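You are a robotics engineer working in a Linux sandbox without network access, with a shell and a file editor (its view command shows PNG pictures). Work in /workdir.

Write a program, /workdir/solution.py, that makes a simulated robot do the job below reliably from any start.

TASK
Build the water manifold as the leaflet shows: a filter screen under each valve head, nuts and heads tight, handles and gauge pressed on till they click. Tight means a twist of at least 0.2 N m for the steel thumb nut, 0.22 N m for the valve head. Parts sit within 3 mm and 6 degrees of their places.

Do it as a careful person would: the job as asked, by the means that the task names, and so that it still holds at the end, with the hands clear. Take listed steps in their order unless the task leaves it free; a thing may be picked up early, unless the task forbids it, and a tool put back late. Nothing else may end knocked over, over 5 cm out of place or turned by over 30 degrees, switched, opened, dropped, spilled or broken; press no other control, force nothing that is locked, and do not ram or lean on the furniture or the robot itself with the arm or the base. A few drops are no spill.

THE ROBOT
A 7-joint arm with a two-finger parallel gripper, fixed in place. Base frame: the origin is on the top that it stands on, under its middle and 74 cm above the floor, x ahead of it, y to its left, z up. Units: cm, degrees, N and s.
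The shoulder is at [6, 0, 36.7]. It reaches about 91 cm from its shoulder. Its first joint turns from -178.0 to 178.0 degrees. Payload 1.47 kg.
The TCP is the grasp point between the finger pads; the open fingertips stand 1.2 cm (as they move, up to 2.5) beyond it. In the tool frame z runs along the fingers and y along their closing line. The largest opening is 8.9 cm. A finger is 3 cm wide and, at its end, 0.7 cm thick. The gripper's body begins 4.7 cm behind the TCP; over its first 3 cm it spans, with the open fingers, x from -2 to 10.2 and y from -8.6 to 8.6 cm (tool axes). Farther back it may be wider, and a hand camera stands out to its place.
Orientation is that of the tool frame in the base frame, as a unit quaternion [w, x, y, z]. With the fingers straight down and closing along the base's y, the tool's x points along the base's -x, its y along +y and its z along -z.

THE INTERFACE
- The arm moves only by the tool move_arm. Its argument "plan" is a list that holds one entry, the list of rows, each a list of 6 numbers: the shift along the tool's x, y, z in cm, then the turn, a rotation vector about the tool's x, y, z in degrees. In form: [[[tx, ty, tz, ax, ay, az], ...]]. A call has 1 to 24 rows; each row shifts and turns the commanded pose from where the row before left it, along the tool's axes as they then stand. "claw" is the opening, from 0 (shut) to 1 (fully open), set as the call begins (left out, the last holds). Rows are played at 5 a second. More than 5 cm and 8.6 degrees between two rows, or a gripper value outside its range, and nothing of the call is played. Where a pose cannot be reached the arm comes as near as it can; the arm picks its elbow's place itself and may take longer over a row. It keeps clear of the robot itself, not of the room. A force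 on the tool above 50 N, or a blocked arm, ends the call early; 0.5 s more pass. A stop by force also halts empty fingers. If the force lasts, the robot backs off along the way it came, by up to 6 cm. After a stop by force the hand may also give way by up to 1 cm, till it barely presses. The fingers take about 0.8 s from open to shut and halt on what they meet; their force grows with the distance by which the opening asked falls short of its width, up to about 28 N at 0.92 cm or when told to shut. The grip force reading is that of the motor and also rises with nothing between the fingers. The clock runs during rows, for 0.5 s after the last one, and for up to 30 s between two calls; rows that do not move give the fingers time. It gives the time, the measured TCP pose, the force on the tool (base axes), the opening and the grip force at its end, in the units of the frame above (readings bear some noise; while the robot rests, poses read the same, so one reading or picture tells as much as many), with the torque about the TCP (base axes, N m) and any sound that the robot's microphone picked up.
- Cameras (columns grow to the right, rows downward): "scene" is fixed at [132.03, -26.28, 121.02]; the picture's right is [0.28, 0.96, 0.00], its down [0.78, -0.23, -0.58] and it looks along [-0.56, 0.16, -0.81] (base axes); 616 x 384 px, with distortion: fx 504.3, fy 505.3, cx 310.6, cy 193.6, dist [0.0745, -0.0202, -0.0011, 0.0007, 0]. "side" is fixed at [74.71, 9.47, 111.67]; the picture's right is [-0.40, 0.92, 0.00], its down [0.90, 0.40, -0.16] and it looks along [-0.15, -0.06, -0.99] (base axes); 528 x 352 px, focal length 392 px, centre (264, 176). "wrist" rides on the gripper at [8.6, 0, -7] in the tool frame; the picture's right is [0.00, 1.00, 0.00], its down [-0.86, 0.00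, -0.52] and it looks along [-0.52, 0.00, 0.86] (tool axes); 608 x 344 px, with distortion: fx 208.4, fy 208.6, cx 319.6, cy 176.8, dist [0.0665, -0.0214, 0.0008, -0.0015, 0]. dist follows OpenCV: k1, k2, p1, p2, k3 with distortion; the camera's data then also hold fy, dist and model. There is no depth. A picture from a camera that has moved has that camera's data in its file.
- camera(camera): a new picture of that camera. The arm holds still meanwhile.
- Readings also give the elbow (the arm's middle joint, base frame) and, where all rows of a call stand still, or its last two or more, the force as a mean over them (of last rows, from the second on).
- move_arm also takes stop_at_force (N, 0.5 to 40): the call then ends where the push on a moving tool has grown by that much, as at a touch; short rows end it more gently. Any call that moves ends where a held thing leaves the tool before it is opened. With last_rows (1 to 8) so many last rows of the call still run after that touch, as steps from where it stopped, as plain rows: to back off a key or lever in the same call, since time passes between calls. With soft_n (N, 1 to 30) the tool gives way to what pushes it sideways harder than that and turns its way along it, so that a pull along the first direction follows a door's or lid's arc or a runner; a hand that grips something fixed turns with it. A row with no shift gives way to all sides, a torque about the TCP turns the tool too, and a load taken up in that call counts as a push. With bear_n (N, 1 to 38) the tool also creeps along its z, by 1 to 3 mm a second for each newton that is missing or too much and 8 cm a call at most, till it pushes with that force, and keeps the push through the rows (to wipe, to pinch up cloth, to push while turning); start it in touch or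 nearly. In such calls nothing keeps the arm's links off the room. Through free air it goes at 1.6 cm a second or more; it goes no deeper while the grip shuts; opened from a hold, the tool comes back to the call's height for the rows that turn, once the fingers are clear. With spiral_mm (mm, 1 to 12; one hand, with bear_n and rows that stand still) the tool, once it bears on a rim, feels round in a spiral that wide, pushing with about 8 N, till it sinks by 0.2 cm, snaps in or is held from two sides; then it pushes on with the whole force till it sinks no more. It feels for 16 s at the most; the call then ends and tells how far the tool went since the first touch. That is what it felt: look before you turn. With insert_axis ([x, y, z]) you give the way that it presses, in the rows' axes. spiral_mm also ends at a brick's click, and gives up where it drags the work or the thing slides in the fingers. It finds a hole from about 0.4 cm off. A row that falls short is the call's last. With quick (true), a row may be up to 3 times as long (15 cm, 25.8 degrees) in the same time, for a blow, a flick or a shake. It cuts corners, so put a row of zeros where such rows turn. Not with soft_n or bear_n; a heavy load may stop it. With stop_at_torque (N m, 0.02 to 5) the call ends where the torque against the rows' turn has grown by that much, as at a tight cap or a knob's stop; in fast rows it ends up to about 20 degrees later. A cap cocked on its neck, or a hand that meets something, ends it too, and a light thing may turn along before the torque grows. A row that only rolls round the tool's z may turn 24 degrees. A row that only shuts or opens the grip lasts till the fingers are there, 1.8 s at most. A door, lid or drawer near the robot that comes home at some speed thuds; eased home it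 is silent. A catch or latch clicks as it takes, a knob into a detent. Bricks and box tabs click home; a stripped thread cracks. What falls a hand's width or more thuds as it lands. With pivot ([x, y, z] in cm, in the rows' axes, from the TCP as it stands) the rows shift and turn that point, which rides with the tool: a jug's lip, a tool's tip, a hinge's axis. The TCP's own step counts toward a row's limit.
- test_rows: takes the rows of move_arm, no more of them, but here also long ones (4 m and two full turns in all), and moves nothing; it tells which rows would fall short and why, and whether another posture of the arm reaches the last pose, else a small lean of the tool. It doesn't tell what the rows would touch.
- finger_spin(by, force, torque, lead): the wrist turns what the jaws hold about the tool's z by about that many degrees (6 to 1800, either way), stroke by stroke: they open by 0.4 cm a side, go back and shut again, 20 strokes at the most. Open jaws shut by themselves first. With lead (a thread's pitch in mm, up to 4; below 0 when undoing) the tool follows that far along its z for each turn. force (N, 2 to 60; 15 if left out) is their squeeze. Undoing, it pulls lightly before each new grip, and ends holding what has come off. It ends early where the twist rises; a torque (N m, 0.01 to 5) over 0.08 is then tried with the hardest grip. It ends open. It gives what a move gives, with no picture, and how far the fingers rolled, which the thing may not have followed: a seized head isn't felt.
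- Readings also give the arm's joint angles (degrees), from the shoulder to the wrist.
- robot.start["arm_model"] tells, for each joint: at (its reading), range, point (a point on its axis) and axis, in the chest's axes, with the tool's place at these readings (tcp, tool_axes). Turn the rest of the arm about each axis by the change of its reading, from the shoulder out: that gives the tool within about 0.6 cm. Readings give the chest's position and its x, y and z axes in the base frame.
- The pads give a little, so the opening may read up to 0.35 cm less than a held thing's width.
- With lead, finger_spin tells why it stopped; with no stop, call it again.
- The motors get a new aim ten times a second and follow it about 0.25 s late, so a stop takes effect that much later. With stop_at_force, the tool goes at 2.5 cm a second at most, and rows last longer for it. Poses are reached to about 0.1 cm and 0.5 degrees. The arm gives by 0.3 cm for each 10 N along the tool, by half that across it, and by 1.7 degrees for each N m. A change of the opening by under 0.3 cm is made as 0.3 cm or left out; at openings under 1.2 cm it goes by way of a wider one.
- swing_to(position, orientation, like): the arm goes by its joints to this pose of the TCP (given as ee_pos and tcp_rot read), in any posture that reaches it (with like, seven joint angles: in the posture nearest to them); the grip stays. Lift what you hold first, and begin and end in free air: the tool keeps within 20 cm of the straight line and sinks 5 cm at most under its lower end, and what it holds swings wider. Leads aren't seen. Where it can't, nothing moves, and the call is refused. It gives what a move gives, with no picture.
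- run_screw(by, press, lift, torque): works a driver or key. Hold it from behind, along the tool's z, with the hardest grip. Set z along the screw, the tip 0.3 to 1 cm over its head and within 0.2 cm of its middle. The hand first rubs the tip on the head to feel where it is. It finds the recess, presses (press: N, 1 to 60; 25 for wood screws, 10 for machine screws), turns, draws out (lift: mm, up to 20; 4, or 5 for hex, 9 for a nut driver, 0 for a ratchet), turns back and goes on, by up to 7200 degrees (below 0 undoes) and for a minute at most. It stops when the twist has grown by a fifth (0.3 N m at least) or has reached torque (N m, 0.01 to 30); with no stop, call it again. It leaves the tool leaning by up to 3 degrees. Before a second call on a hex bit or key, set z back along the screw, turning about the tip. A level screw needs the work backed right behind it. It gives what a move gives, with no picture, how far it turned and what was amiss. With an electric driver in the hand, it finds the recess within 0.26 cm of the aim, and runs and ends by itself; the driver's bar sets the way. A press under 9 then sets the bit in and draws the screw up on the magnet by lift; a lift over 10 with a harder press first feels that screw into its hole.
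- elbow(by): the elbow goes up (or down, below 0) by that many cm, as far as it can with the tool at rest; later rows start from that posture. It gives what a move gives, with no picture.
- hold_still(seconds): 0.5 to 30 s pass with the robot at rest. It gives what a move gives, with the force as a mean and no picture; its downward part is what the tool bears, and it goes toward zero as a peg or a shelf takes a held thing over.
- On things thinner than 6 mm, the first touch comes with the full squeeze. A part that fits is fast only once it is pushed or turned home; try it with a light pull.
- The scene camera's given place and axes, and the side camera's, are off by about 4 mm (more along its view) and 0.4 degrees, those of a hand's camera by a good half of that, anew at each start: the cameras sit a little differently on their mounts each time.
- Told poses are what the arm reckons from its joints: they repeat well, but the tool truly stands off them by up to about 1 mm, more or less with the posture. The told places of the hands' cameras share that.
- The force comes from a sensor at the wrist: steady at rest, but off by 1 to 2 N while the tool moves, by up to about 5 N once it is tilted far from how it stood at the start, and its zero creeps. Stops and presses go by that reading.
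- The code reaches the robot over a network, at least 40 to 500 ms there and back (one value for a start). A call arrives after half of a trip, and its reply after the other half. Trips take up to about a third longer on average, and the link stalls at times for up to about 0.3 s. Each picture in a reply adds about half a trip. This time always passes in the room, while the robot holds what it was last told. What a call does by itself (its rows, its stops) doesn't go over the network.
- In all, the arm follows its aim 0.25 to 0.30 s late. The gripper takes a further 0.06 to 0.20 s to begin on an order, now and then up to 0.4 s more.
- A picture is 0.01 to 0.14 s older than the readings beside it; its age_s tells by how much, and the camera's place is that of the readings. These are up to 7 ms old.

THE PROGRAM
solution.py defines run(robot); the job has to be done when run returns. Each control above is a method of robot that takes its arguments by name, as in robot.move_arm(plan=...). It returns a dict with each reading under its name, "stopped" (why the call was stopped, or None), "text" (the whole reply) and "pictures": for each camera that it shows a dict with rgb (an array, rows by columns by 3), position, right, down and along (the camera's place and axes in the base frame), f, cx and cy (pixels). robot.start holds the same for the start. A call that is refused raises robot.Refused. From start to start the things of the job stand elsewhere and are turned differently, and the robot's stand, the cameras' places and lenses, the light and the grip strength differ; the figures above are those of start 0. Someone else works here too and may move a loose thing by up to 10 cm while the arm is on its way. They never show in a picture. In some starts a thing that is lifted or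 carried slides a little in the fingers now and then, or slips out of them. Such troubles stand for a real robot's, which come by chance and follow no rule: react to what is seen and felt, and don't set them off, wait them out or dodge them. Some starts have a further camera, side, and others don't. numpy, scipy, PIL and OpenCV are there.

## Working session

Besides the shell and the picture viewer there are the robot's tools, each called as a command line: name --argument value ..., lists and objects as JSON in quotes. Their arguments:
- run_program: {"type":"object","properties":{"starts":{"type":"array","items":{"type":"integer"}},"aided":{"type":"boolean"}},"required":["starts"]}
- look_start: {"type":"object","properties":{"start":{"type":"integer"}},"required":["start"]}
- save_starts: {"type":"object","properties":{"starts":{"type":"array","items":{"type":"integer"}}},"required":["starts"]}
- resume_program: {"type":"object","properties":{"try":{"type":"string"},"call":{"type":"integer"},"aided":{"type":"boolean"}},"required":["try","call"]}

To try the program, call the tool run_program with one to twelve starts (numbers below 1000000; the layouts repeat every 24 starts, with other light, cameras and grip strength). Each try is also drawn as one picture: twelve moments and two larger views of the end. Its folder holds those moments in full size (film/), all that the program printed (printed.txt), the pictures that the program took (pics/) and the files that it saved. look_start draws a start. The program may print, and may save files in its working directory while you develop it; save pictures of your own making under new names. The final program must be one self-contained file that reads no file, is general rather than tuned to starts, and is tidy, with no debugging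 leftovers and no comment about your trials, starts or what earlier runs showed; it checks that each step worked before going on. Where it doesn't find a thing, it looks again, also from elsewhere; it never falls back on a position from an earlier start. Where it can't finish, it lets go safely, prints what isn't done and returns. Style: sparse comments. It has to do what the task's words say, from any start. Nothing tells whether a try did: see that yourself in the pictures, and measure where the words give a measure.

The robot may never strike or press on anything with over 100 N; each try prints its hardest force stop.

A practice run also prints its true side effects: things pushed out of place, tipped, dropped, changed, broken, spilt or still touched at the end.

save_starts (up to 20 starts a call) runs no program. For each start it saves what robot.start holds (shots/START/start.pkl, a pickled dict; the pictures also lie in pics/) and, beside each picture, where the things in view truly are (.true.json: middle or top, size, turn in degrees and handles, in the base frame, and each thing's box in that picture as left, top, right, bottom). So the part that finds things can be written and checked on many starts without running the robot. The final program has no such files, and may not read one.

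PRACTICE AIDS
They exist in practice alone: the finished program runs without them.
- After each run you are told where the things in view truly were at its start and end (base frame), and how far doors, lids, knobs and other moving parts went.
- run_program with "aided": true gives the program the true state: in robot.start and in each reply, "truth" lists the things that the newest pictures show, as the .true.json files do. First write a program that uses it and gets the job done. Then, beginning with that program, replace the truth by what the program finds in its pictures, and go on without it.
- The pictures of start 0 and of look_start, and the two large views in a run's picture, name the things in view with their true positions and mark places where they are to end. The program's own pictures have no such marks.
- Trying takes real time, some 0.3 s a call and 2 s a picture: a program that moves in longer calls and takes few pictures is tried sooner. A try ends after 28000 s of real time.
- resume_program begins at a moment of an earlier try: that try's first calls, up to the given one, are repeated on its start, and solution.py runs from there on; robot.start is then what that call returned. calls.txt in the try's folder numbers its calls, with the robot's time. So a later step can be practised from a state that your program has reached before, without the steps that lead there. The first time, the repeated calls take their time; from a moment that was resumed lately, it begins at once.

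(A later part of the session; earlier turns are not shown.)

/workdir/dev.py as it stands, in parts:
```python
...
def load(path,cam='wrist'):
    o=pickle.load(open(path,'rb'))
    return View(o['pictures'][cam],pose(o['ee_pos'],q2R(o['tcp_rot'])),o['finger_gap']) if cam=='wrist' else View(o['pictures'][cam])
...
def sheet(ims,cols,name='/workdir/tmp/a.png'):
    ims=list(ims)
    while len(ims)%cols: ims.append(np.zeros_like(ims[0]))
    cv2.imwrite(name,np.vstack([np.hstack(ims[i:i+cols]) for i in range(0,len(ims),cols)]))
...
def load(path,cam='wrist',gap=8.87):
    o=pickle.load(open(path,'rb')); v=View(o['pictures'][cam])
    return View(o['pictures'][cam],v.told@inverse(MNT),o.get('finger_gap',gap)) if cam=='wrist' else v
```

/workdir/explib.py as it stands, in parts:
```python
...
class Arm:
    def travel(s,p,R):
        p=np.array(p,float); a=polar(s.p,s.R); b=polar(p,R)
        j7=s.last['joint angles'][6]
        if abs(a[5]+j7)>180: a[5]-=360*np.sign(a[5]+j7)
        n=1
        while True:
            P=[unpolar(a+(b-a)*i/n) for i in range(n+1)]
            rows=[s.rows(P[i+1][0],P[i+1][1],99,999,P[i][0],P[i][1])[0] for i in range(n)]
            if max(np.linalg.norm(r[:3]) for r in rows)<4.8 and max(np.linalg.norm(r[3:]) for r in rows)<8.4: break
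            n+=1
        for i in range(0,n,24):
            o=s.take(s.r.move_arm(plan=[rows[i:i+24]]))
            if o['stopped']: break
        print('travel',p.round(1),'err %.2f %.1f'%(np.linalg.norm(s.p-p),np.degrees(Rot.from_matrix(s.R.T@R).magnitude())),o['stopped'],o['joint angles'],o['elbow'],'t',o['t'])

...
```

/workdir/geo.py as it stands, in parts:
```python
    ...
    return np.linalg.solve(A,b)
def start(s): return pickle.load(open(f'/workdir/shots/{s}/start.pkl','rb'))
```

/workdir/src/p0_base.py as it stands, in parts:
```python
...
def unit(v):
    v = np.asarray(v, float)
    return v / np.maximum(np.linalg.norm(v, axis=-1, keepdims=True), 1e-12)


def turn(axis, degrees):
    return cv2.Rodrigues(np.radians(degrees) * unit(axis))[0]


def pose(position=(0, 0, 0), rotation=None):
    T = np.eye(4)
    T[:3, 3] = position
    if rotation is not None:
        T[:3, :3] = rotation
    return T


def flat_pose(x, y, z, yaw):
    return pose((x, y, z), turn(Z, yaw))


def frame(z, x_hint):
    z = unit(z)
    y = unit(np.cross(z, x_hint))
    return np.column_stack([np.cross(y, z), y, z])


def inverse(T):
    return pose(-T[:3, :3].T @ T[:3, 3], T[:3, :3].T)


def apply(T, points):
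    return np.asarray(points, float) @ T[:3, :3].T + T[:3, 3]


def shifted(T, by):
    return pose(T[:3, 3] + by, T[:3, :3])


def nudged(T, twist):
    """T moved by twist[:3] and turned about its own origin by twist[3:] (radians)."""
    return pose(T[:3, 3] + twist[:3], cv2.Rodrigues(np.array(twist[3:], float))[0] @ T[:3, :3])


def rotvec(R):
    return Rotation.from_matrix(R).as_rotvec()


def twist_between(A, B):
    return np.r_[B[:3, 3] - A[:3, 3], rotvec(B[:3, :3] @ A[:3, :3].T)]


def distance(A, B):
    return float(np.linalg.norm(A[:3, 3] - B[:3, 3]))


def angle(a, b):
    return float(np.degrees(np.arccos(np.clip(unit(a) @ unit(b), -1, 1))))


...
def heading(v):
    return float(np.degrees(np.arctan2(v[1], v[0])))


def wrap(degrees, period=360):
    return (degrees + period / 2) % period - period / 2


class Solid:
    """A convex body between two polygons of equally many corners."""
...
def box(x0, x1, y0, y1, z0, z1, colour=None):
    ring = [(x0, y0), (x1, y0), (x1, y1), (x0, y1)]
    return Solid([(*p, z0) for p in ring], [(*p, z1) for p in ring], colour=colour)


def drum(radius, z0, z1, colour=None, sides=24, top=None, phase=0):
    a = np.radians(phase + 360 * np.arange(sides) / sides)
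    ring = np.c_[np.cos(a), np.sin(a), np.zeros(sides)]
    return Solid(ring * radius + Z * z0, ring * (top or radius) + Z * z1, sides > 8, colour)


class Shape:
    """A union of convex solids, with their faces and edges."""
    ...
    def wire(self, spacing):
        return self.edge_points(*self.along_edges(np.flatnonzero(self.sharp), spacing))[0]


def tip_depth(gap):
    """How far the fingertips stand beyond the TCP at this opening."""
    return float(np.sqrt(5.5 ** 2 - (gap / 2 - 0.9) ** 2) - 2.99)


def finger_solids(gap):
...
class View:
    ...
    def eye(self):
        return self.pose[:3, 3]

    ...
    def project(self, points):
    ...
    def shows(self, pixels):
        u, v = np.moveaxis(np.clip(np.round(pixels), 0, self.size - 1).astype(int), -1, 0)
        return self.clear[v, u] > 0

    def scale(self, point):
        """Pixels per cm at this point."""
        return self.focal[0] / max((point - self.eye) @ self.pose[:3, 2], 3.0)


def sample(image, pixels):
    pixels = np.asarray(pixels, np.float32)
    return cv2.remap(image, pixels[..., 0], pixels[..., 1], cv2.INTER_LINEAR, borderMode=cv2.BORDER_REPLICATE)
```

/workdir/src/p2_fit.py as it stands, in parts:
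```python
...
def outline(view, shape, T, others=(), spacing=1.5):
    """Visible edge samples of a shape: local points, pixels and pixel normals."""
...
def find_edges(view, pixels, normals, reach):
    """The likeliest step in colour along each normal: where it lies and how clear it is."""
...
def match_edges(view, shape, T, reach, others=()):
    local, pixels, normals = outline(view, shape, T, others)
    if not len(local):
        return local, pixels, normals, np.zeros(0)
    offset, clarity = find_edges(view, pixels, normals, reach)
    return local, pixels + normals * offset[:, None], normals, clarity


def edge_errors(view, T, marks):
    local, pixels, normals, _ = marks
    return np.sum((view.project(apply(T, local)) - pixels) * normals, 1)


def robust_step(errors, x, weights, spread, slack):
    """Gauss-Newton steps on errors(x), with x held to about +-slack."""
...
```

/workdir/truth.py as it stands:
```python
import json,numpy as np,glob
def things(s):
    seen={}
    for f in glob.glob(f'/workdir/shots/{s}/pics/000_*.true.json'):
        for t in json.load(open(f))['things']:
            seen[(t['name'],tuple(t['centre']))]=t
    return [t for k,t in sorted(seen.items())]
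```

View /workdir/tmp/a.png

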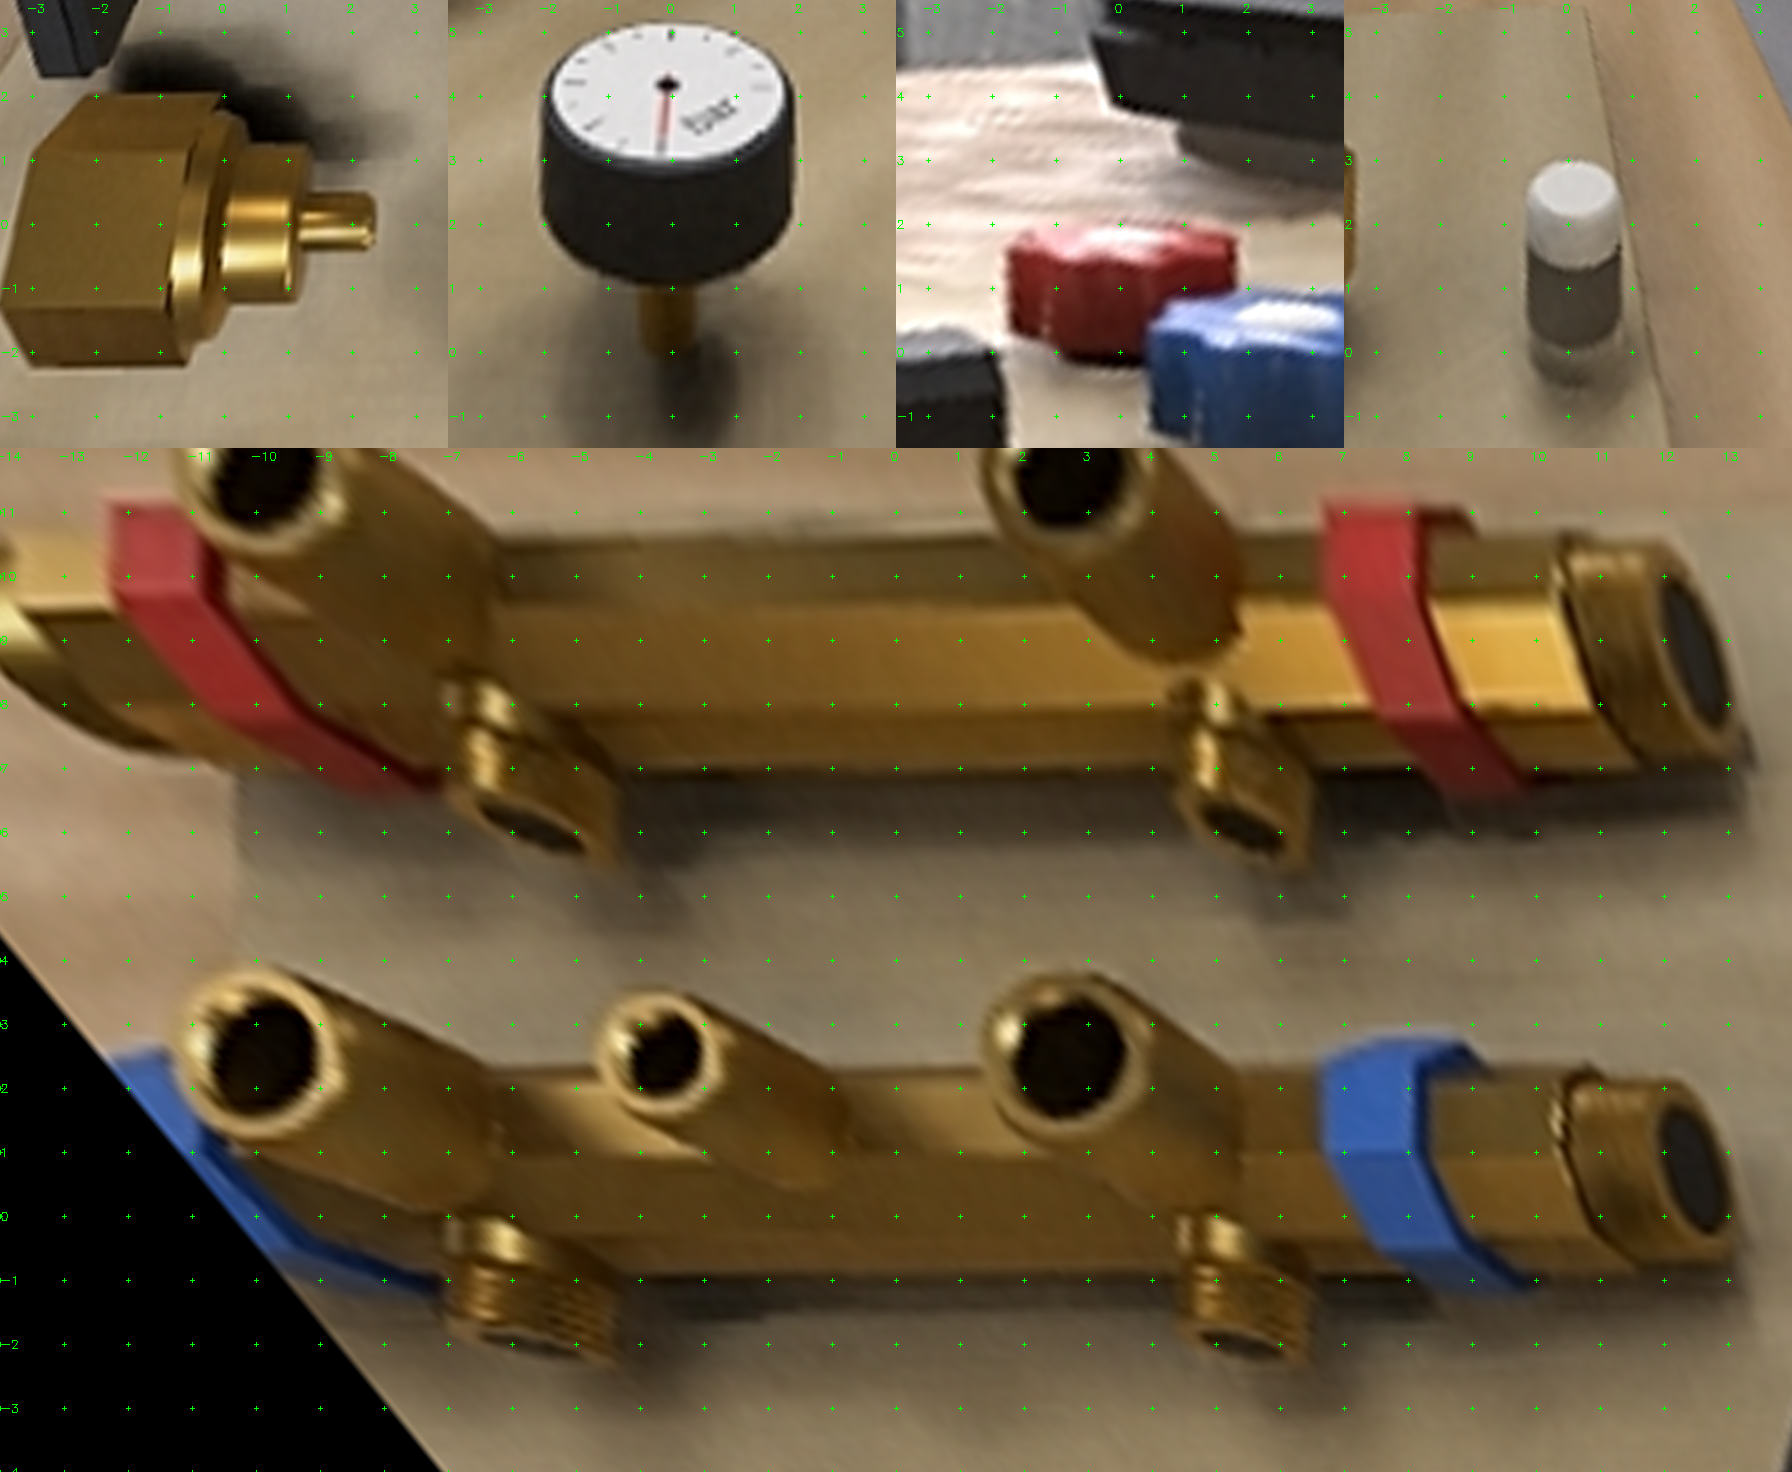

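```bash
cd /workdir; rm tmp/a.png; cat > src/p1_parts.py <<'E'


# ---------------------------------------------------------------- the things of the job

MAT_TOP = 1.2
MAT_SPAN = (-42, 42, -18, 14)
TABLE_EDGE = -23.0
BAR_Y, STUD_X, PORT_X = 4.4, 10.3, 5.6
SEAT_Z, SADDLE_TOP, STUD_TOP = 2.7, 4.6, 7.7
HALF_TURN = flat_pose(0, 0, 0, 180)
ALONG_X = pose(rotation=turn(Y, 90))


def twice(*solids):
    return [*solids, *(s.at(HALF_TURN) for s in solids)]


def hole(radius, z, way=1):
    return drum(radius, z, z + 0.02 * way, "hole", sides=16)


def bracket_shape():
    saddle = twice(box(9.52, 11.1, -7.18, 7.18, 1.7, SEAT_Z, "black"),
                   box(9.52, 11.1, -3.0, 3.0, SEAT_Z, SADDLE_TOP, "black"),
                   box(9.52, 11.1, 5.8, 7.18, SEAT_Z, SADDLE_TOP, "black"),
                   box(9.52, 11.1, -7.18, -5.8, SEAT_Z, SADDLE_TOP, "black"),
                   drum(0.27, SADDLE_TOP, STUD_TOP, "steel", sides=12).at(pose((STUD_X, 0, 0))))
    return Shape(box(-13.45, 13.45, -9.45, 8.45, MAT_TOP, 1.7, "steel"),
                 box(-8.5, 8.5, 3.2, 5.6, 1.7, 1.72, "red"),
                 box(-8.5, 8.5, -5.6, -3.2, 1.7, 1.72, "blue"), *saddle)


def bar_shape(colour):
    def octagon(flat, x0, x1, paint):
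        return drum(flat / np.cos(np.pi / 8), x0, x1, paint, sides=8, phase=22.5).at(ALONG_X)

    solids = [octagon(1.3, -11.3, 11.3, "brass"),
              *twice(octagon(1.5, 7.8, 9.3, colour), drum(1.2, 11.3, 12.5, "brass").at(ALONG_X))]
    for x in (-PORT_X, PORT_X):
        solids += [s.at(pose((x, 0, 0))) for s in (drum(1.2, 0.6, 3.0, "brass"), hole(0.8, 3.0))]
        solids.append(drum(0.75, 1.3, 2.8, "brass").at(pose((x, 0, 0), turn(X, 90))))
    if colour == "blue":
        solids += [drum(0.8, 1.1, 3.0, "brass"), hole(0.52, 3.0)]
    return Shape(*solids)


def handle_shape(colour):
    return Shape(drum(1.72, -0.5, 0.85, colour), drum(0.9, -0.9, -0.5, colour),
                 drum(0.7, 0.85, 0.9, "white"))


BRACKET = bracket_shape()
HOT_BAR, COLD_BAR = bar_shape("red"), bar_shape("blue")
CLAMP = Shape(box(-6.6, 6.6, -0.75, 0.75, -0.7, 0.7, "steel"), hole(0.38, 0.7), hole(0.38, -0.7, -1))
NUT = Shape(drum(1.22, -0.9, 0.9, "steel"), hole(0.35, 0.9), hole(0.35, -0.9, -1))
SCREEN = Shape(drum(0.74, -0.6, 0.6, "mesh"), drum(0.75, 0.6, 1.3, "white"), drum(0.75, -1.3, -0.6, "white"))
HEAD = Shape(drum(1.79, -2.45, -0.15, "brass", sides=6), drum(1.5, -0.15, 0.3, "brass"),
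             drum(0.95, 0.3, 1.35, "brass"), drum(0.4, 1.35, 2.45, "brass"), hole(1.25, -2.45, -1))
RED_HANDLE, BLUE_HANDLE = handle_shape("red"), handle_shape("blue")
GAUGE = Shape(drum(2.0, 0, 2.0, "black"), drum(1.8, 2.0, 2.02, "white"), drum(0.45, -2.0, 0, "brass"))
RING = Shape(drum(1.6, -0.7, 0.7, "brown"), hole(0.55, 0.7))

BENCH = Shape(box(-150, 150, TABLE_EDGE, 60, -4, 0), box(*MAT_SPAN, 0, MAT_TOP))
LEAFLET = Shape(Solid([(-21.1, 0, 0.4), (21.1, 0, 0.4), (21.1, 0.05, 0.4), (-21.1, 0.05, 0.4)],
                      [(-21.1, 15.1, 26.5), (21.1, 15.1, 26.5), (21.1, 15.15, 26.5), (-21.1, 15.15, 26.5)]))
LEAFLET_STAND = Shape(Solid([(-21.2, -0.3, 0), (21.2, -0.3, 0), (21.2, 17, 0), (-21.2, 17, 0)],
                            [(-21.2, 15.1, 26.7), (21.2, 15.1, 26.7), (21.2, 17, 26.7), (-21.2, 17, 26.7)]))
SHOULDER = np.array([6.0, 0.0, 36.7])
STAND = Shape(box(-15.5, 12.5, -13.3, 22.2, 6.8, 10), drum(10, 0, 7, sides=12),
              drum(6.4, 10, 12, sides=12).at(pose((6, 0, 0))),
              drum(5.2, 12, 32, sides=12).at(pose((6, 0, 0))),
              drum(3.5, 10, 120, sides=12).at(pose((-10.9, 16.5, 0))))
CAMERA_MOUNT = pose((8.55, 0, -7.03), frame((-0.517, 0, 0.856), Y))


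@functools.lru_cache(None)
def hand_model(gap):
    """The hand's shape and points on its edges, in the tool frame."""
    shape = Shape(*finger_solids(gap), box(-2, 2, -3, 3, -7.7, -4.7), box(-3.9, 3.9, -5.5, 5.5, -15, -7.7),
                  box(-5.6, -3.9, -2, 2, -14.5, -8), box(3.9, 8, -1.2, 1.2, -14.5, -8),
                  box(-2.2, 2.2, -2.2, 2.2, -2.7, 0).at(CAMERA_MOUNT), drum(4.4, -26, -15, sides=8))
    return shape, np.vstack([shape.corners, shape.wire(2.0)])
E
cat > src/p4_arm.py <<'E'


# ---------------------------------------------------------------- the arm

class Kinematics:
    """Forward and inverse kinematics, for many postures at once."""

    def __init__(self, start):
        model = start["arm_model"]
        chest = pose(start["chest position"], np.array(start["chest axes"]).T)
        self.at = np.array(model["at"])
        self.points = apply(chest, model["point"])
        self.axes = unit(np.array(model["axis"]) @ chest[:3, :3].T)
        axes = np.array(model["tool_axes"])
        self.tool = chest @ pose(model["tcp"], frame(axes[2], axes[0]))
        self.low, self.high = (np.array(model["range"]) + (7, -7)).T
        self.low[3] = 33  # short of a straight elbow

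    def forward(self, joints):
        """Tool poses, and a point on each joint's axis with that axis."""
        change = np.radians(np.atleast_2d(joints) - self.at)
        n = len(change)
        turns = Rotation.from_rotvec((change[..., None] * self.axes).reshape(-1, 3)).as_matrix()
        turns = turns.reshape(n, 7, 3, 3)
        R, t = np.broadcast_to(np.eye(3), (n, 3, 3)), np.zeros((n, 3))
        points, axes = [], []
        for i in range(7):
            points.append(R @ self.points[i] + t)
            axes.append(R @ self.axes[i])
            R = R @ turns[:, i]
            t = points[-1] - R @ self.points[i]
        T = np.tile(np.eye(4), (n, 1, 1))
        T[:, :3, :3], T[:, :3, 3] = R, t
        return T @ self.tool, np.stack(points, 1), np.stack(axes, 1)

    def solve(self, targets, seeds, swivel=0.05, rounds=25):
        """Postures near the seeds that reach the targets, and which of them are usable."""
        targets = np.asarray(targets).reshape(-1, 4, 4)
        q = np.array(np.broadcast_to(seeds, (len(targets), 7)), float)
        freedom = np.array([1, 1, swivel, 1, 1, 1, 1])
        miss = np.ones(len(q))
        for _ in range(rounds):
            busy = np.flatnonzero(miss > 0.02)
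            if not len(busy):
                break
            T, points, axes = self.forward(q[busy])
            error = np.c_[targets[busy, :3, 3] - T[:, :3, 3],
                          20 * rotvec(targets[busy, :3, :3] @ T[:, :3, :3].transpose(0, 2, 1))]
            miss[busy] = np.linalg.norm(error, axis=1)
            Jt = np.concatenate([np.cross(axes, T[:, None, :3, 3] - points), 20 * axes], 2) * freedom[:, None]
            damping = (0.05 + 0.3 * miss[busy])[:, None, None] * np.eye(6)
            step = Jt @ np.linalg.solve(Jt.transpose(0, 2, 1) @ Jt + damping, error[..., None])
            step = np.degrees(step[..., 0]) * freedom
            q[busy] += step / np.maximum(1, np.abs(step).max(1, keepdims=True) / 30)
            q[:, 3] = np.maximum(q[:, 3], self.low[3] - 4)
        return q, (miss < 0.1) & self.allowed(q)

    def allowed(self, q):
        return ((q >= self.low) & (q <= self.high)).all(-1)

    def postures(self, targets, swivel=0):
        """Elbow-up postures for these tool poses, and which of them are usable."""
        targets = np.asarray(targets).reshape(-1, 4, 4)
        wrist = targets[:, :3, 3] - 24 * targets[:, :3, 2] - SHOULDER
        bearing = np.degrees(np.arctan2(wrist[:, 1], wrist[:, 0]))
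        R = targets[:, :3, :3]
        yaw = np.degrees(np.arctan2(R[:, 1, 0] + R[:, 0, 1], R[:, 0, 0] - R[:, 1, 1]))
        seeds = np.tile([0.0, 30, swivel, 105, 0, 45, 0], (len(targets), 1))
        seeds[:, 0], seeds[:, 6] = bearing - 0.7 * swivel, wrap(bearing - yaw)
        q = self.solve(targets, seeds)[0]
        q[:, [4, 6]] = wrap(q[:, [4, 6]])
        return self.solve(targets, q, rounds=5)

    def links(self, joints):
        """Centres and radii of balls that cover the arm from the shoulder to the wrist."""
        _, points, axes = self.forward(joints)
        shoulder, elbow, wrist = points[:, 1], points[:, 3], points[:, 5]
        balls = [(shoulder, 7), (shoulder + 8 * axes[:, 1], 6.5), (shoulder - 4 * axes[:, 1] - 4 * Z, 6.5),
                 (shoulder + 10 * axes[:, 2] + 5 * axes[:, 1], 6.5), (shoulder + 18 * axes[:, 2], 6),
                 (elbow + 5 * axes[:, 3] - 4 * axes[:, 2], 6.5), (elbow, 6), (elbow - 6 * axes[:, 3], 6),
                 (wrist - 26 * axes[:, 4] - 4 * axes[:, 3], 6.5), (wrist - 19 * axes[:, 4], 5.5),
                 (wrist - 12 * axes[:, 4], 5.5), (wrist - 6 * axes[:, 4] + 4 * axes[:, 5], 5.5),
                 (wrist + 5 * axes[:, 5], 5.5), (wrist - 1 * axes[:, 5], 6)]
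        return np.stack([b[0] for b in balls], 1), np.array([b[1] for b in balls])
E
python3 - <<'E'
from dev import *
import re,time
o=pickle.load(open('shots/0/start.pkl','rb')); K=Kinematics(o)
for l in open('runs/006_start0/printed.txt'):
    m=re.match(r'go \[(.*?)\] err (\S+) \S+ None \[(.*?)\]',l)
    if m and float(m[2])<.3: print((K.forward(eval(m[3]))[0][0,:3,3]-np.array(m[1].split(),float)).round(2),end='')
ims=[]
for s,c in [(1,'scene'),(5,'scene'),(2,'side'),(22,'scene'),(15,'scene'),(17,'scene')]:
    o=pickle.load(open(f'shots/{s}/start.pkl','rb')); v=load(f'shots/{s}/start.pkl',c); K=Kinematics(o)
    im=cv2.resize(v.rgb[:,:,::-1],None,fx=1.45,fy=1.45); C,r=K.links(o['joint angles'])
    for i,(p,rr) in enumerate(zip(C[0],r)):
        u=tuple((v.project(p)*1.45).astype(int)); cv2.circle(im,u,int(rr*v.scale(p)*1.45),(0,255,0)); cv2.putText(im,str(i),u,0,.4,(0,0,255))
    for u in v.project(apply(K.tool,hand_model(8.9)[0].wire(.4))): cv2.circle(im,tuple((u*1.45).astype(int)),0,(0,0,255))
    for u in v.project(STAND.wire(.8)): cv2.circle(im,tuple((u*1.45).astype(int)),0,(255,255,0))
    z=np.zeros((460,893,3),np.uint8); h=im[:460] if c=='scene' else im[-460:]; z[:,:h.shape[1]]=h; ims.append(z[:,293:] if c=='scene' else z[:,166:766])
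sheet(ims,3)
print()
for tilt in (-60,-45,-30,0,15,30,45,55,65):
    rs=np.arange(12,90.)
    Ts=[pose((6+r,0,4),turn(Y,-tilt)@frame(-Z,X)) for r in rs]; t=time.time(); q,ok=K.postures(Ts); print(tilt,rs[ok].min(),rs[ok].max(),ok.sum(),q[ok][0].round(0),'%.3f'%(time.time()-t))
E
```

```text
[0.07 0.01 0.03][-0.08 -0.12 -0.04][ 0.14 -0.02 -0.01][-0.03  0.04  0.02][-0.03  0.   -0.07][ 0.03 -0.09  0.16][0.09 0.01 0.12][-0.08  0.06 -0.13][0.2  0.03 0.17][-0.17 -0.02 -0.03][-0.08 -0.02  0.09][-0.02  0.08  0.26][ 0.1   0.09 -0.16]
-60 12.0 45.0 34 [ -0.  36.  -0. 143.  -0.  60.   0.] 0.016
-45 12.0 51.0 40 [ -0.  24.  -0. 157.  -0.  44.   0.] 0.014
-30 12.0 58.0 47 [ -0.  14.  -0. 170.  -0.  26.   0.] 0.012
0 23.0 71.0 49 [ -0.  15.  -0. 173.   0.  -8.  -0.] 0.019
15 27.0 77.0 51 [ -0.  26.   0. 174.  -0. -35.  -0.] 0.012
30 27.0 81.0 55 [ -0.  49.   0. 174.  -0. -72.  -0.] 0.012
45 34.0 84.0 51 [ -0.  60.   0. 162.  -0. -86.  -0.] 0.010
55 42.0 84.0 43 [ -0.  63.   0. 148.  -0. -86.  -0.] 0.011
65 49.0 83.0 35 [ -0.  69.   0. 133.  -0. -87.  -0.] 0.011
```

View /workdir/tmp/a.png

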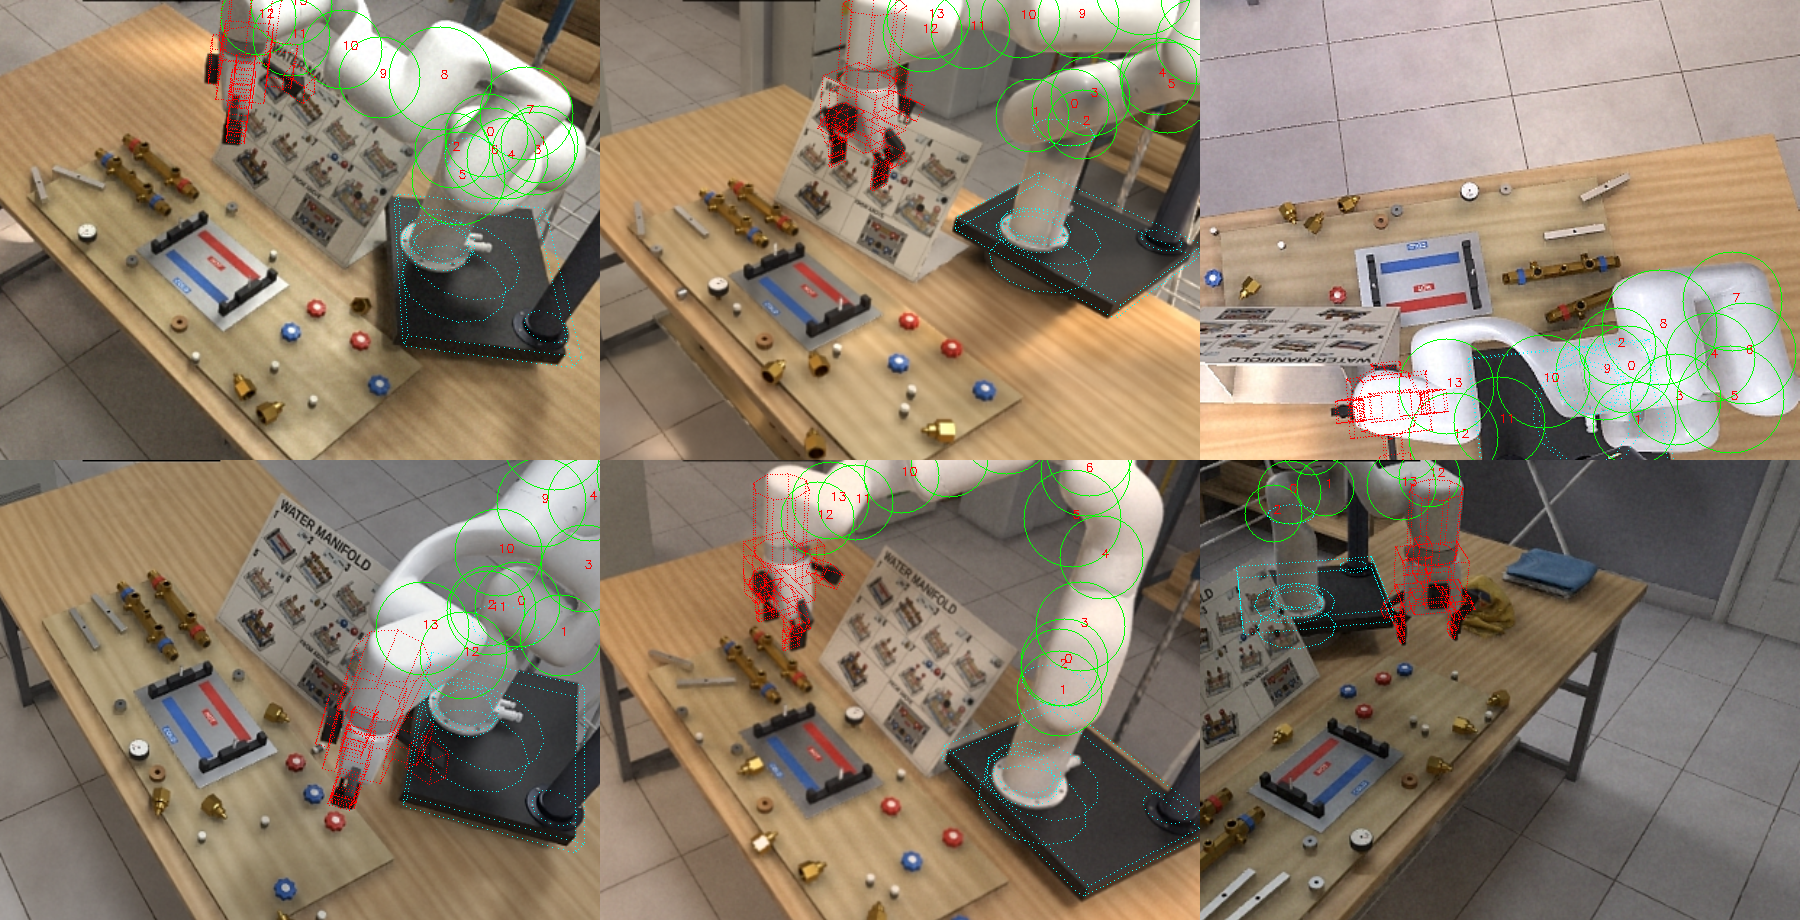

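```bash
cd /workdir; rm tmp/a.png; python3 - <<'E'
s=open('src/p4_arm.py').read()
a=s.index("        balls = [(shoulder, 7)"); b=s.index("        return np.stack([b[0]")
s=s[:a]+'''        upper, hinge, fore, across = axes[:, 2], axes[:, 3], axes[:, 4], axes[:, 5]
        balls = [(shoulder, 6.5), (shoulder + 8 * axes[:, 1], 6), (shoulder + 10 * upper + 5 * axes[:, 1], 6),
                 (shoulder + 18 * upper, 6), (elbow + 4 * hinge - 4 * upper, 6), (elbow, 6), (elbow - 8 * hinge, 6),
                 (wrist - 26 * fore - 6 * hinge, 6.5), (wrist - 26 * fore, 5.5), (wrist - 19 * fore, 5.5),
                 (wrist - 12 * fore - 4 * across, 5.5), (wrist - 6 * fore - 8 * across, 4.5),
                 (wrist - 8 * across, 5), (wrist - 3 * across, 5), (wrist + 2 * across, 5.5)]
'''+s[b:]
s+='''

class Thing:
    """A part, and where it is taken to be."""

    def __init__(self, kind, T):
        self.kind, self.pose, self.fitted = kind, T, False


class Scene:
    """What stands in the room, and how far the robot keeps from it."""

    def __init__(self):
        self.bench = self.bracket = self.leaflet = None
        self.things = []

    def bodies(self, skip=()):
        things = [(t.kind.shape, t.pose) for t in self.things if t not in skip]
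        return things + ([(BRACKET, self.bracket)] if self.bracket is not None else [])

    def furniture_gap(self, points):
        gaps = [STAND.gap(points) - 0.8]
        gaps.append(points[..., 2] - 12 if self.bench is None else BENCH.gap(apply(inverse(self.bench), points)))
        if self.leaflet is not None:
            gaps.append(LEAFLET_STAND.gap(apply(inverse(self.leaflet), points)) - 0.8)
        return float(np.min(gaps))

    def gap(self, points, skip=()):
        """The least distance of these points from anything."""
        points = points.reshape(-1, 3)
        least = self.furniture_gap(points)
        points = points[points[:, 2] < 16]
        for shape, T in self.bodies(skip):
            near = points[np.linalg.norm(points - T[:3, 3], axis=1) < shape.radius + 3]
            if len(near):
                least = min(least, shape.gap(apply(inverse(T), near)).min())
        return least

    def cloud(self, centre, skip=()):
        """Points on the things round a place."""
        points = np.vstack([apply(T, shape.cloud) for shape, T in self.bodies(skip)])
        return points[np.linalg.norm(points - centre, axis=1) < 16]

    def hand_gap(self, tool, opening, cloud):
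        """The least distance of the hand from the furniture and from a cloud of points."""
        shape, points = hand_model(round(opening, 1))
        local = apply(inverse(tool), cloud)
        local = local[(local[:, 2] < 4) & ((np.abs(local[:, 0]) < 3) | (local[:, 2] < -3))]
        least = self.furniture_gap(apply(tool, points))
        return min(least, shape.gap(local).min()) if len(local) else least

    def arm_gap(self, centres, radii):
        least = (centres[..., 2] - radii - 9).min()
        if self.leaflet is not None:
            least = min(least, (leaflet_distance(apply(inverse(self.leaflet), centres)) - radii).min())
        return least


def leaflet_distance(points):
    slope = unit([0, 15.1, 26.5])
    nearest = np.clip(points[..., :1], -21.1, 21.1) * X + np.clip(points @ slope, 0, 30.5)[..., None] * slope
    return np.linalg.norm(points - nearest, axis=-1)


def row_between(A, B):
    step = inverse(A) @ B
    return [float(v) for v in np.r_[step[:3, 3], np.degrees(rotvec(step[:3, :3]))]]


def straight(A, B, step=4.5, degrees=8.0):
    """Evenly spaced poses after A, up to B."""
    twist = twist_between(A, B)
    n = int(np.ceil(max(distance(A, B) / step, np.degrees(np.linalg.norm(twist[3:])) / degrees, 1)))
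    return [nudged(A, twist * (i + 1) / n) for i in range(n)]


STILL = [0.0] * 6
WIDEST = 8.87


class Arm:
    """Moves the arm and keeps its latest readings."""

    def __init__(self, robot, scene):
        self.robot, self.scene = robot, scene
        self.kin = Kinematics(robot.start)
        self.load = None
        self.read(robot.start)

    def read(self, reply):
        w, x, y, z = reply["tcp_rot"]
        self.tool = pose(reply["ee_pos"], Rotation.from_quat([x, y, z, w]).as_matrix())
        self.joints = np.array(reply["joint angles"])
        self.opening = reply["finger_gap"]
        self.force = np.array(reply["force"])
        self.reply = reply
        return reply

    def play(self, rows, opening=None, **options):
        if opening is not None:
            options["claw"] = float(np.clip(opening / WIDEST, 0, 1))
        return self.read(self.robot.move_arm(plan=[rows], **options))

    def follow(self, poses, **options):
        """Goes through the poses; tells whether nothing stopped it."""
        poses = list(poses)
        while poses:
            poses = straight(self.tool, poses[0], 4.95, 8.5) + poses[1:]
            leg, poses = poses[:24], poses[24:]
            reply = self.play([row_between(a, b) for a, b in zip([self.tool] + leg, leg)], **options)
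            options.pop("opening", None)
            if reply["stopped"] or not self.is_at(leg[-1], 1.2, 4):
                return False
        return True

    def is_at(self, T, cm, degrees):
        return distance(self.tool, T) < cm and np.linalg.norm(twist_between(self.tool, T)[3:]) < np.radians(degrees)

    def line(self, target, step=3.0, **options):
        return self.follow(straight(self.tool, target, step), **options)

    def swing(self, joints):
        T = self.kin.forward(joints)[0][0]
        x, y, z, w = Rotation.from_matrix(T[:3, :3]).as_quat()
        try:
            self.read(self.robot.swing_to(position=T[:3, 3].tolist(), orientation=[w, x, y, z], like=joints.tolist()))
        except self.robot.Refused:
            return False
        return self.is_at(T, 1.2, 4)

    def room(self, joints, opening):
        """The least distance of arm, hand and load from the scene, over these postures."""
        points, skip = hand_model(round(opening, 1))[1], ()
        if self.load:
            thing, hold = self.load
            points, skip = np.vstack([points, apply(hold, thing.kind.shape.wire(2.0))]), (thing,)
        tools = self.kin.forward(joints)[0]
        points = points @ tools[:, :3, :3].transpose(0, 2, 1) + tools[:, None, :3, 3]
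        return min(self.scene.gap(points, skip), self.scene.arm_gap(*self.kin.links(joints)))

    def raised(self, joints, height):
        """A posture with the tool that much higher, drawn toward mid-reach."""
        T = self.kin.forward(joints)[0][0]
        out = (T[:3, 3] - SHOULDER) * (1, 1, 0)
        reach = np.linalg.norm(out)
        pull = np.clip(np.clip(reach, 36, 62) - reach, -0.6 * height, 0.6 * height)
        q, usable = self.kin.solve(shifted(T, height * Z + pull * unit(out)), joints)
        return q[0] if usable[0] else None

    def route(self, start, goal, opening):
        """Postures along a free way from start to goal."""
        need = min(2.0, self.room(start, opening) - 0.2, self.room(goal, opening) - 0.2)
        for rise, fall in ((0, 0), (0, 5), (5, 0), (6, 6), (12, 12), (20, 20), (30, 30)):
            stops = [start, self.raised(start, rise), self.raised(goal, fall), goal]
            if any(q is None for q in stops):
                continue
            path = np.vstack([np.linspace(a, b, int(np.abs(b - a).max()) + 2) for a, b in zip(stops, stops[1:])])
            if self.room(path[::2], opening) >= need:
                return path
        return None

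    def travel(self, goal, opening=None, first=()):
        """Goes through the poses in first, then by a free way to the posture goal."""
        widest = max(self.opening, opening or 0)
        start = self.joints
        for T in first:
            start = self.kin.solve(T, start, swivel=1)[0][0]
        path = self.route(start, goal, widest)
        if path is None:
            return False
        poses, previous = [self.tool, *first], None
        for T in self.kin.forward(path)[0]:
            row = row_between(poses[-1], T)
            if previous is not None and (np.linalg.norm(row[:3]) > 4.9 or np.linalg.norm(row[3:]) > 8.5):
                poses += straight(poses[-1], previous, 4.95, 8.55)
            previous = T
        poses += straight(poses[-1], previous, 4.95, 8.55)
        arrived = self.follow(poses[1:], opening=opening)
        if arrived and np.abs(self.joints - goal).max() < 40:
            return True
        if self.reply["stopped"] or self.room(np.linspace(self.joints, goal, 30), widest) < 1.5:
            return arrived
        return self.swing(goal) or (arrived and self.is_at(previous, 1.2, 4))
'''
open('src/p4_arm.py','w').write(s)
s=open('src/p0_base.py').read()
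s=s.replace('''spacing))[0]

''','''spacing))[0]

    @functools.cached_property
    def cloud(self):
        return self.wire(0.4)

''',1)
open('src/p0_base.py','w').write(s)
s=open('src/p1_parts.py').read()
s=s.replace("box(-15.5, 12.5","box(-18, 12.5")
open('src/p1_parts.py','w').write(s)
E
grep -n "def cloud" -B5 -A3 src/p0_base.py
cat > src/p3_find.py <<'E'


# ---------------------------------------------------------------- finding the bracket and the leaflet

def ramp(value, low, high):
    return np.clip((value - low) / (high - low), 0, 1)


def level_grid(xs, ys, z):
    return np.stack([*np.meshgrid(xs, ys), np.full((len(ys), len(xs)), z)], -1)


def log_colours(view):
    return np.log(cv2.GaussianBlur(view.rgb.astype(np.float32), (0, 0), 0.6) + 8)


def spot_bracket(views):
    """The bracket's rough pose, from its red and blue stripes; None if they don't show."""
    xs, ys = np.arange(-30, 100, 0.5), np.arange(-85, 85, 0.5)
    grid = level_grid(xs, ys, 1.7)
    maps = []
    for view in views:
        pixels = view.project(grid)
        r, g, b = np.moveaxis(sample(log_colours(view), pixels), -1, 0) * view.shows(pixels)
        maps.append((ramp(r - g - np.abs(g - b), 0.15, 0.5), ramp(b - r, 0.2, 0.55)))
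    best = (0.4, None)
    offsets = level_grid(*[np.arange(-14, 14.1, 0.5)] * 2, 0)
    for yaw in range(0, 360, 4):
        local = offsets @ turn(Z, yaw)
        stripes = [(np.abs(local[..., 0]) < 8.5) & (np.abs(local[..., 1] - y) < 1.2) for y in (BAR_Y, -BAR_Y)]
        plate = (np.abs(local[..., 0]) < 11) & (np.abs(local[..., 1]) < 8)
        kernels = [s / s.sum() - 1.5 * (plate & ~s) / (plate & ~s).sum() for s in stripes]
        score = np.zeros(grid.shape[:2])
        for colours in maps:
            red, blue = (np.maximum(cv2.filter2D(c, -1, k), 0) for c, k in zip(colours, kernels))
            score += red * blue
        row, column = np.unravel_index(score.argmax(), score.shape)
        if score[row, column] > best[0]:
            best = (score[row, column], flat_pose(xs[column], ys[row], 0, yaw))
    return best[1]


def sliding(T):
    """Poses that differ from T by a level shift and a turn about the vertical."""
    return lambda x: nudged(T, np.array([x[0], x[1], 0, 0, 0, x[2]]))


def calibrate(views, bracket):
    """The hand camera's error of mounting and the bracket's pose, fitted together."""
    def settle(x):
        error = nudged(np.eye(4), x[3:])
        for view in views:
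            view.pose = view.told @ error
        return error, sliding(bracket)(x)

    x = np.zeros(9)
    for reach in (7, 5, 4, 3, 2, 1.5, 1.2, 1.2):
        marks = [match_edges(v, BRACKET, settle(x)[1], reach) for v in views]

        def errors(trial):
            T = settle(trial)[1]
            return np.concatenate([edge_errors(v, T, m) for v, m in zip(views, marks)])

        x = robust_step(errors, x, np.concatenate([m[3] for m in marks]), 0.4 * reach,
                        [3, 3, 0.2] + [0.5] * 3 + [0.012] * 3)
    return settle(x)


def edge_support(view, shape, T, others=()):
    """For each visible edge sample, how clearly the picture has an edge there."""
    _, pixels, normals = outline(view, shape, T, others)
    if not len(pixels):
        return np.zeros(0)
    offset, clarity = find_edges(view, pixels, normals, 1.5)
    return clarity * np.exp(-(offset / 0.9) ** 2)


def mat_colours(view, bench):
    """The picture's log colours relative to those of the mat."""
    colours = log_colours(view)
    spots = level_grid(np.arange(-41, 41.1, 1), np.arange(-17, 13.1, 1), MAT_TOP)
    pixels = view.project(apply(bench, spots))
    bare = view.shows(pixels) & ((np.abs(spots[..., 0]) > 15) | (np.abs(spots[..., 1]) > 11))
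    return colours - np.median(sample(colours, pixels)[bare] if bare.sum() > 20 else colours.reshape(-1, 3), 0)


def find_leaflet(views, bench):
    """The pose of the leaflet's stand: a pale, printed board that rises from the wooden top."""
    slope = np.array([0, 15.1, 26.1])
    across = np.linspace(-19.5, 19.5, 9)
    board = [x * X + s * slope + 0.4 * Z for x in across for s in (0.03, 0.15, 0.4, 0.7, 0.95)]
    wood = [(x, -1.2, 0) for x in across] + [(x, y, 0) for x in (-22.5, 22.5) for y in (-1, 0, 1)]
    probes = np.array(board + wood)
    weights = np.r_[np.full(len(board), 1 / len(board)), np.full(len(wood), -1 / len(wood))]
    places = np.array([bench @ flat_pose(x, y, 0, yaw) for yaw in range(-36, 37, 3)
                       for x in np.arange(-50, 50, 1.5) for y in np.arange(0, 38, 1.0)])
    points = probes @ places[:, :3, :3].transpose(0, 2, 1) + places[:, None, :3, 3]
    score = np.zeros(len(places))
    for view in views:
        colours = mat_colours(view, bench)
        pale = ramp(colours[..., 2] - colours[..., 0], 0.05, 0.2) * ramp(colours[..., 1], -1.0, -0.6)
        pixels = view.project(points)
        u, v = np.moveaxis(np.clip(np.round(pixels), 0, view.size - 1).astype(int), -1, 0)
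        score += ((pale[v, u] - 0.5) * view.shows(pixels)) @ weights
    found = []
    for _ in range(8):
        T = places[score.argmax()]
        score[np.linalg.norm(points[:, [0, 40]] - points[score.argmax(), [0, 40]], axis=2).max(1) < 3] = -9
        T = fit(views, LEAFLET, sliding(T), [5, 5, 0.2], reaches=(8, 6, 4, 3, 2, 1.5))
        found.append((sum(edge_support(v, LEAFLET, T).sum() / v.scale(T[:3, 3]) for v in views), T))
    return max(found, key=lambda f: f[0])[1]
E
cat > t_find.py <<'E'
from dev import *
from truth import things
import time,os
def BR(s):
    b=[t for t in things(s) if t['name']=='manifold bracket'][0]; return flat_pose(*b['centre'][:2],0,b['yaw'])@pose((0,.5,0))
if __name__=='__main__':
  L={}
  for s in sorted(map(int,os.listdir('shots'))):
    vs=[load(f'shots/{s}/start.pkl',c) for c in('scene','wrist','side')]
    t=time.time(); B=spot_bracket(vs[:2]); t1=time.time()-t
    if B is None: print(s,None); continue
    e=inverse(BR(s))@B
    t=time.time(); l1=inverse(BR(s))@find_leaflet(vs[:2],B); t2=time.time()-t; L[s]=find_leaflet(vs,B); l2=inverse(BR(s))@L[s]
    print(s,e[:2,3].round(1),round(heading(e[:3,0])),'| leaf',l2[:2,3].round(1),round(heading(l2[:3,0])),'diff %.1f %.0f'%(distance(l1,l2),angle(l1[:3,0],l2[:3,0])),'%.1f %.1f'%(t1,t2))
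  pickle.dump(L,open('tmp/leaf.pkl','wb'))
E
python3 t_find.py
```

```text
177-
178-    def wire(self, spacing):
179-        return self.edge_points(*self.along_edges(np.flatnonzero(self.sharp), spacing))[0]
180-
181-    @functools.cached_property
182:    def cloud(self):
183-        return self.wire(0.4)
184-
185-
0 [0.4 0.5] 1 | leaf [-11.   18.9] 1 diff 4.1 2 1.4 2.2
1 [-0.2  0.1] -2 | leaf [-4.4 21.8] -2 diff 0.4 0 1.4 2.2
2 [-1.2  0.2] -1 | leaf [26.3 -0.6] -8 diff 11.9 12 1.4 2.2
3 [-0.3  0.8] 0 | leaf [ 0.9 20.5] 3 diff 1.1 1 1.4 2.2
4 [ 0.  -0.2] -2 | leaf [-5.1 19.1] 11 diff 1.1 5 1.4 2.1
5 [-1.2  0.5] -2 | leaf [ 0.2 15.5] 6 diff 10.0 6 1.3 2.1
6 [-1.2 -0. ] 0 | leaf [-3.2 21.1] 5 diff 0.1 0 1.3 2.3
7 [0.3 0.2] 1 | leaf [ 5.9 20.5] 12 diff 0.5 1 1.4 2.2
8 [0.6 0.3] -1 | leaf [-13.6  19.5] -6 diff 0.0 0 1.4 2.4
9 [0.3 0.1] 1 | leaf [-6.3 20.7] 6 diff 0.1 0 1.4 2.3
10 [-0.2  0.2] -2 | leaf [-5.4 22. ] 10 diff 0.1 0 1.3 2.1
11 [-0.8  0.1] -1 | leaf [ 7.  18.3] 1 diff 0.2 0 1.4 2.1
12 [-0.5  0.3] -1 | leaf [-13.   26.9] -16 diff 0.2 0 1.4 2.2
13 [0.  1.2] 0 | leaf [-1.5 22.3] -6 diff 0.3 0 1.4 2.2
14 [-0.5 -0.3] 0 | leaf [-8.1 19.5] -4 diff 0.3 0 1.4 2.4
15 [-0.4  0.1] 0 | leaf [-4.  17.9] -3 diff 1.4 1 1.4 2.2
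16 [-0.1  0.1] 0 | leaf [-4.1 17. ] 1 diff 0.0 0 1.3 2.3
17 [-0.  -0.2] -2 | leaf [ 4.5 20.9] 3 diff 0.1 0 1.4 2.2
18 [-0.4 -0.3] -2 | leaf [-9.1 21.2] -5 diff 0.9 2 1.3 2.1
19 [-0.3  0.4] 0 | leaf [-3.1 22.3] -14 diff 0.0 0 1.4 2.2
20 [0.2 0.2] 0 | leaf [ 1.6 20.5] 10 diff 2.1 2 1.3 2.3
21 [0.3 0.2] -2 | leaf [-3.  19.6] -2 diff 0.0 0 1.3 2.3
22 [-0.3  0.4] -1 | leaf [-4.  20.4] 10 diff 6.9 5 1.3 2.3
23 [-0.3  0. ] 0 | leaf [ 2.2 20.6] -11 diff 0.1 0 1.4 2.2
24 [0.4 0.5] 1 | leaf [-9.8 18.7] 0 diff 0.0 0 1.3 2.1
25 [0.5 0.1] -2 | leaf [-4.9 21.5] -2 diff 0.2 0 1.3 2.1
26 [-1.2  0.2] -1 | leaf [20.2  4.2] -18 diff 7.5 6 1.3 2.2
27 [-0.2  0.1] 0 | leaf [ 0.1 20.8] 2 diff 0.0 0 1.3 2.3
47 [ 0.  -0.4] 0 | leaf [ 1.5 19.9] -11 diff 0.7 0 1.3 2.1
48 [-0.3 -0.2] 1 | leaf [-11.1  18.2] -1 diff 0.0 0 1.3 2.2
50 [-0.6  0.6] 3 | leaf [15.7  6. ] -22 diff 2.9 4 1.3 2.2
1001 [-0.  -0.2] -2 | leaf [ 4.6 21.6] 3 diff 1.5 0 1.3 2.2
```

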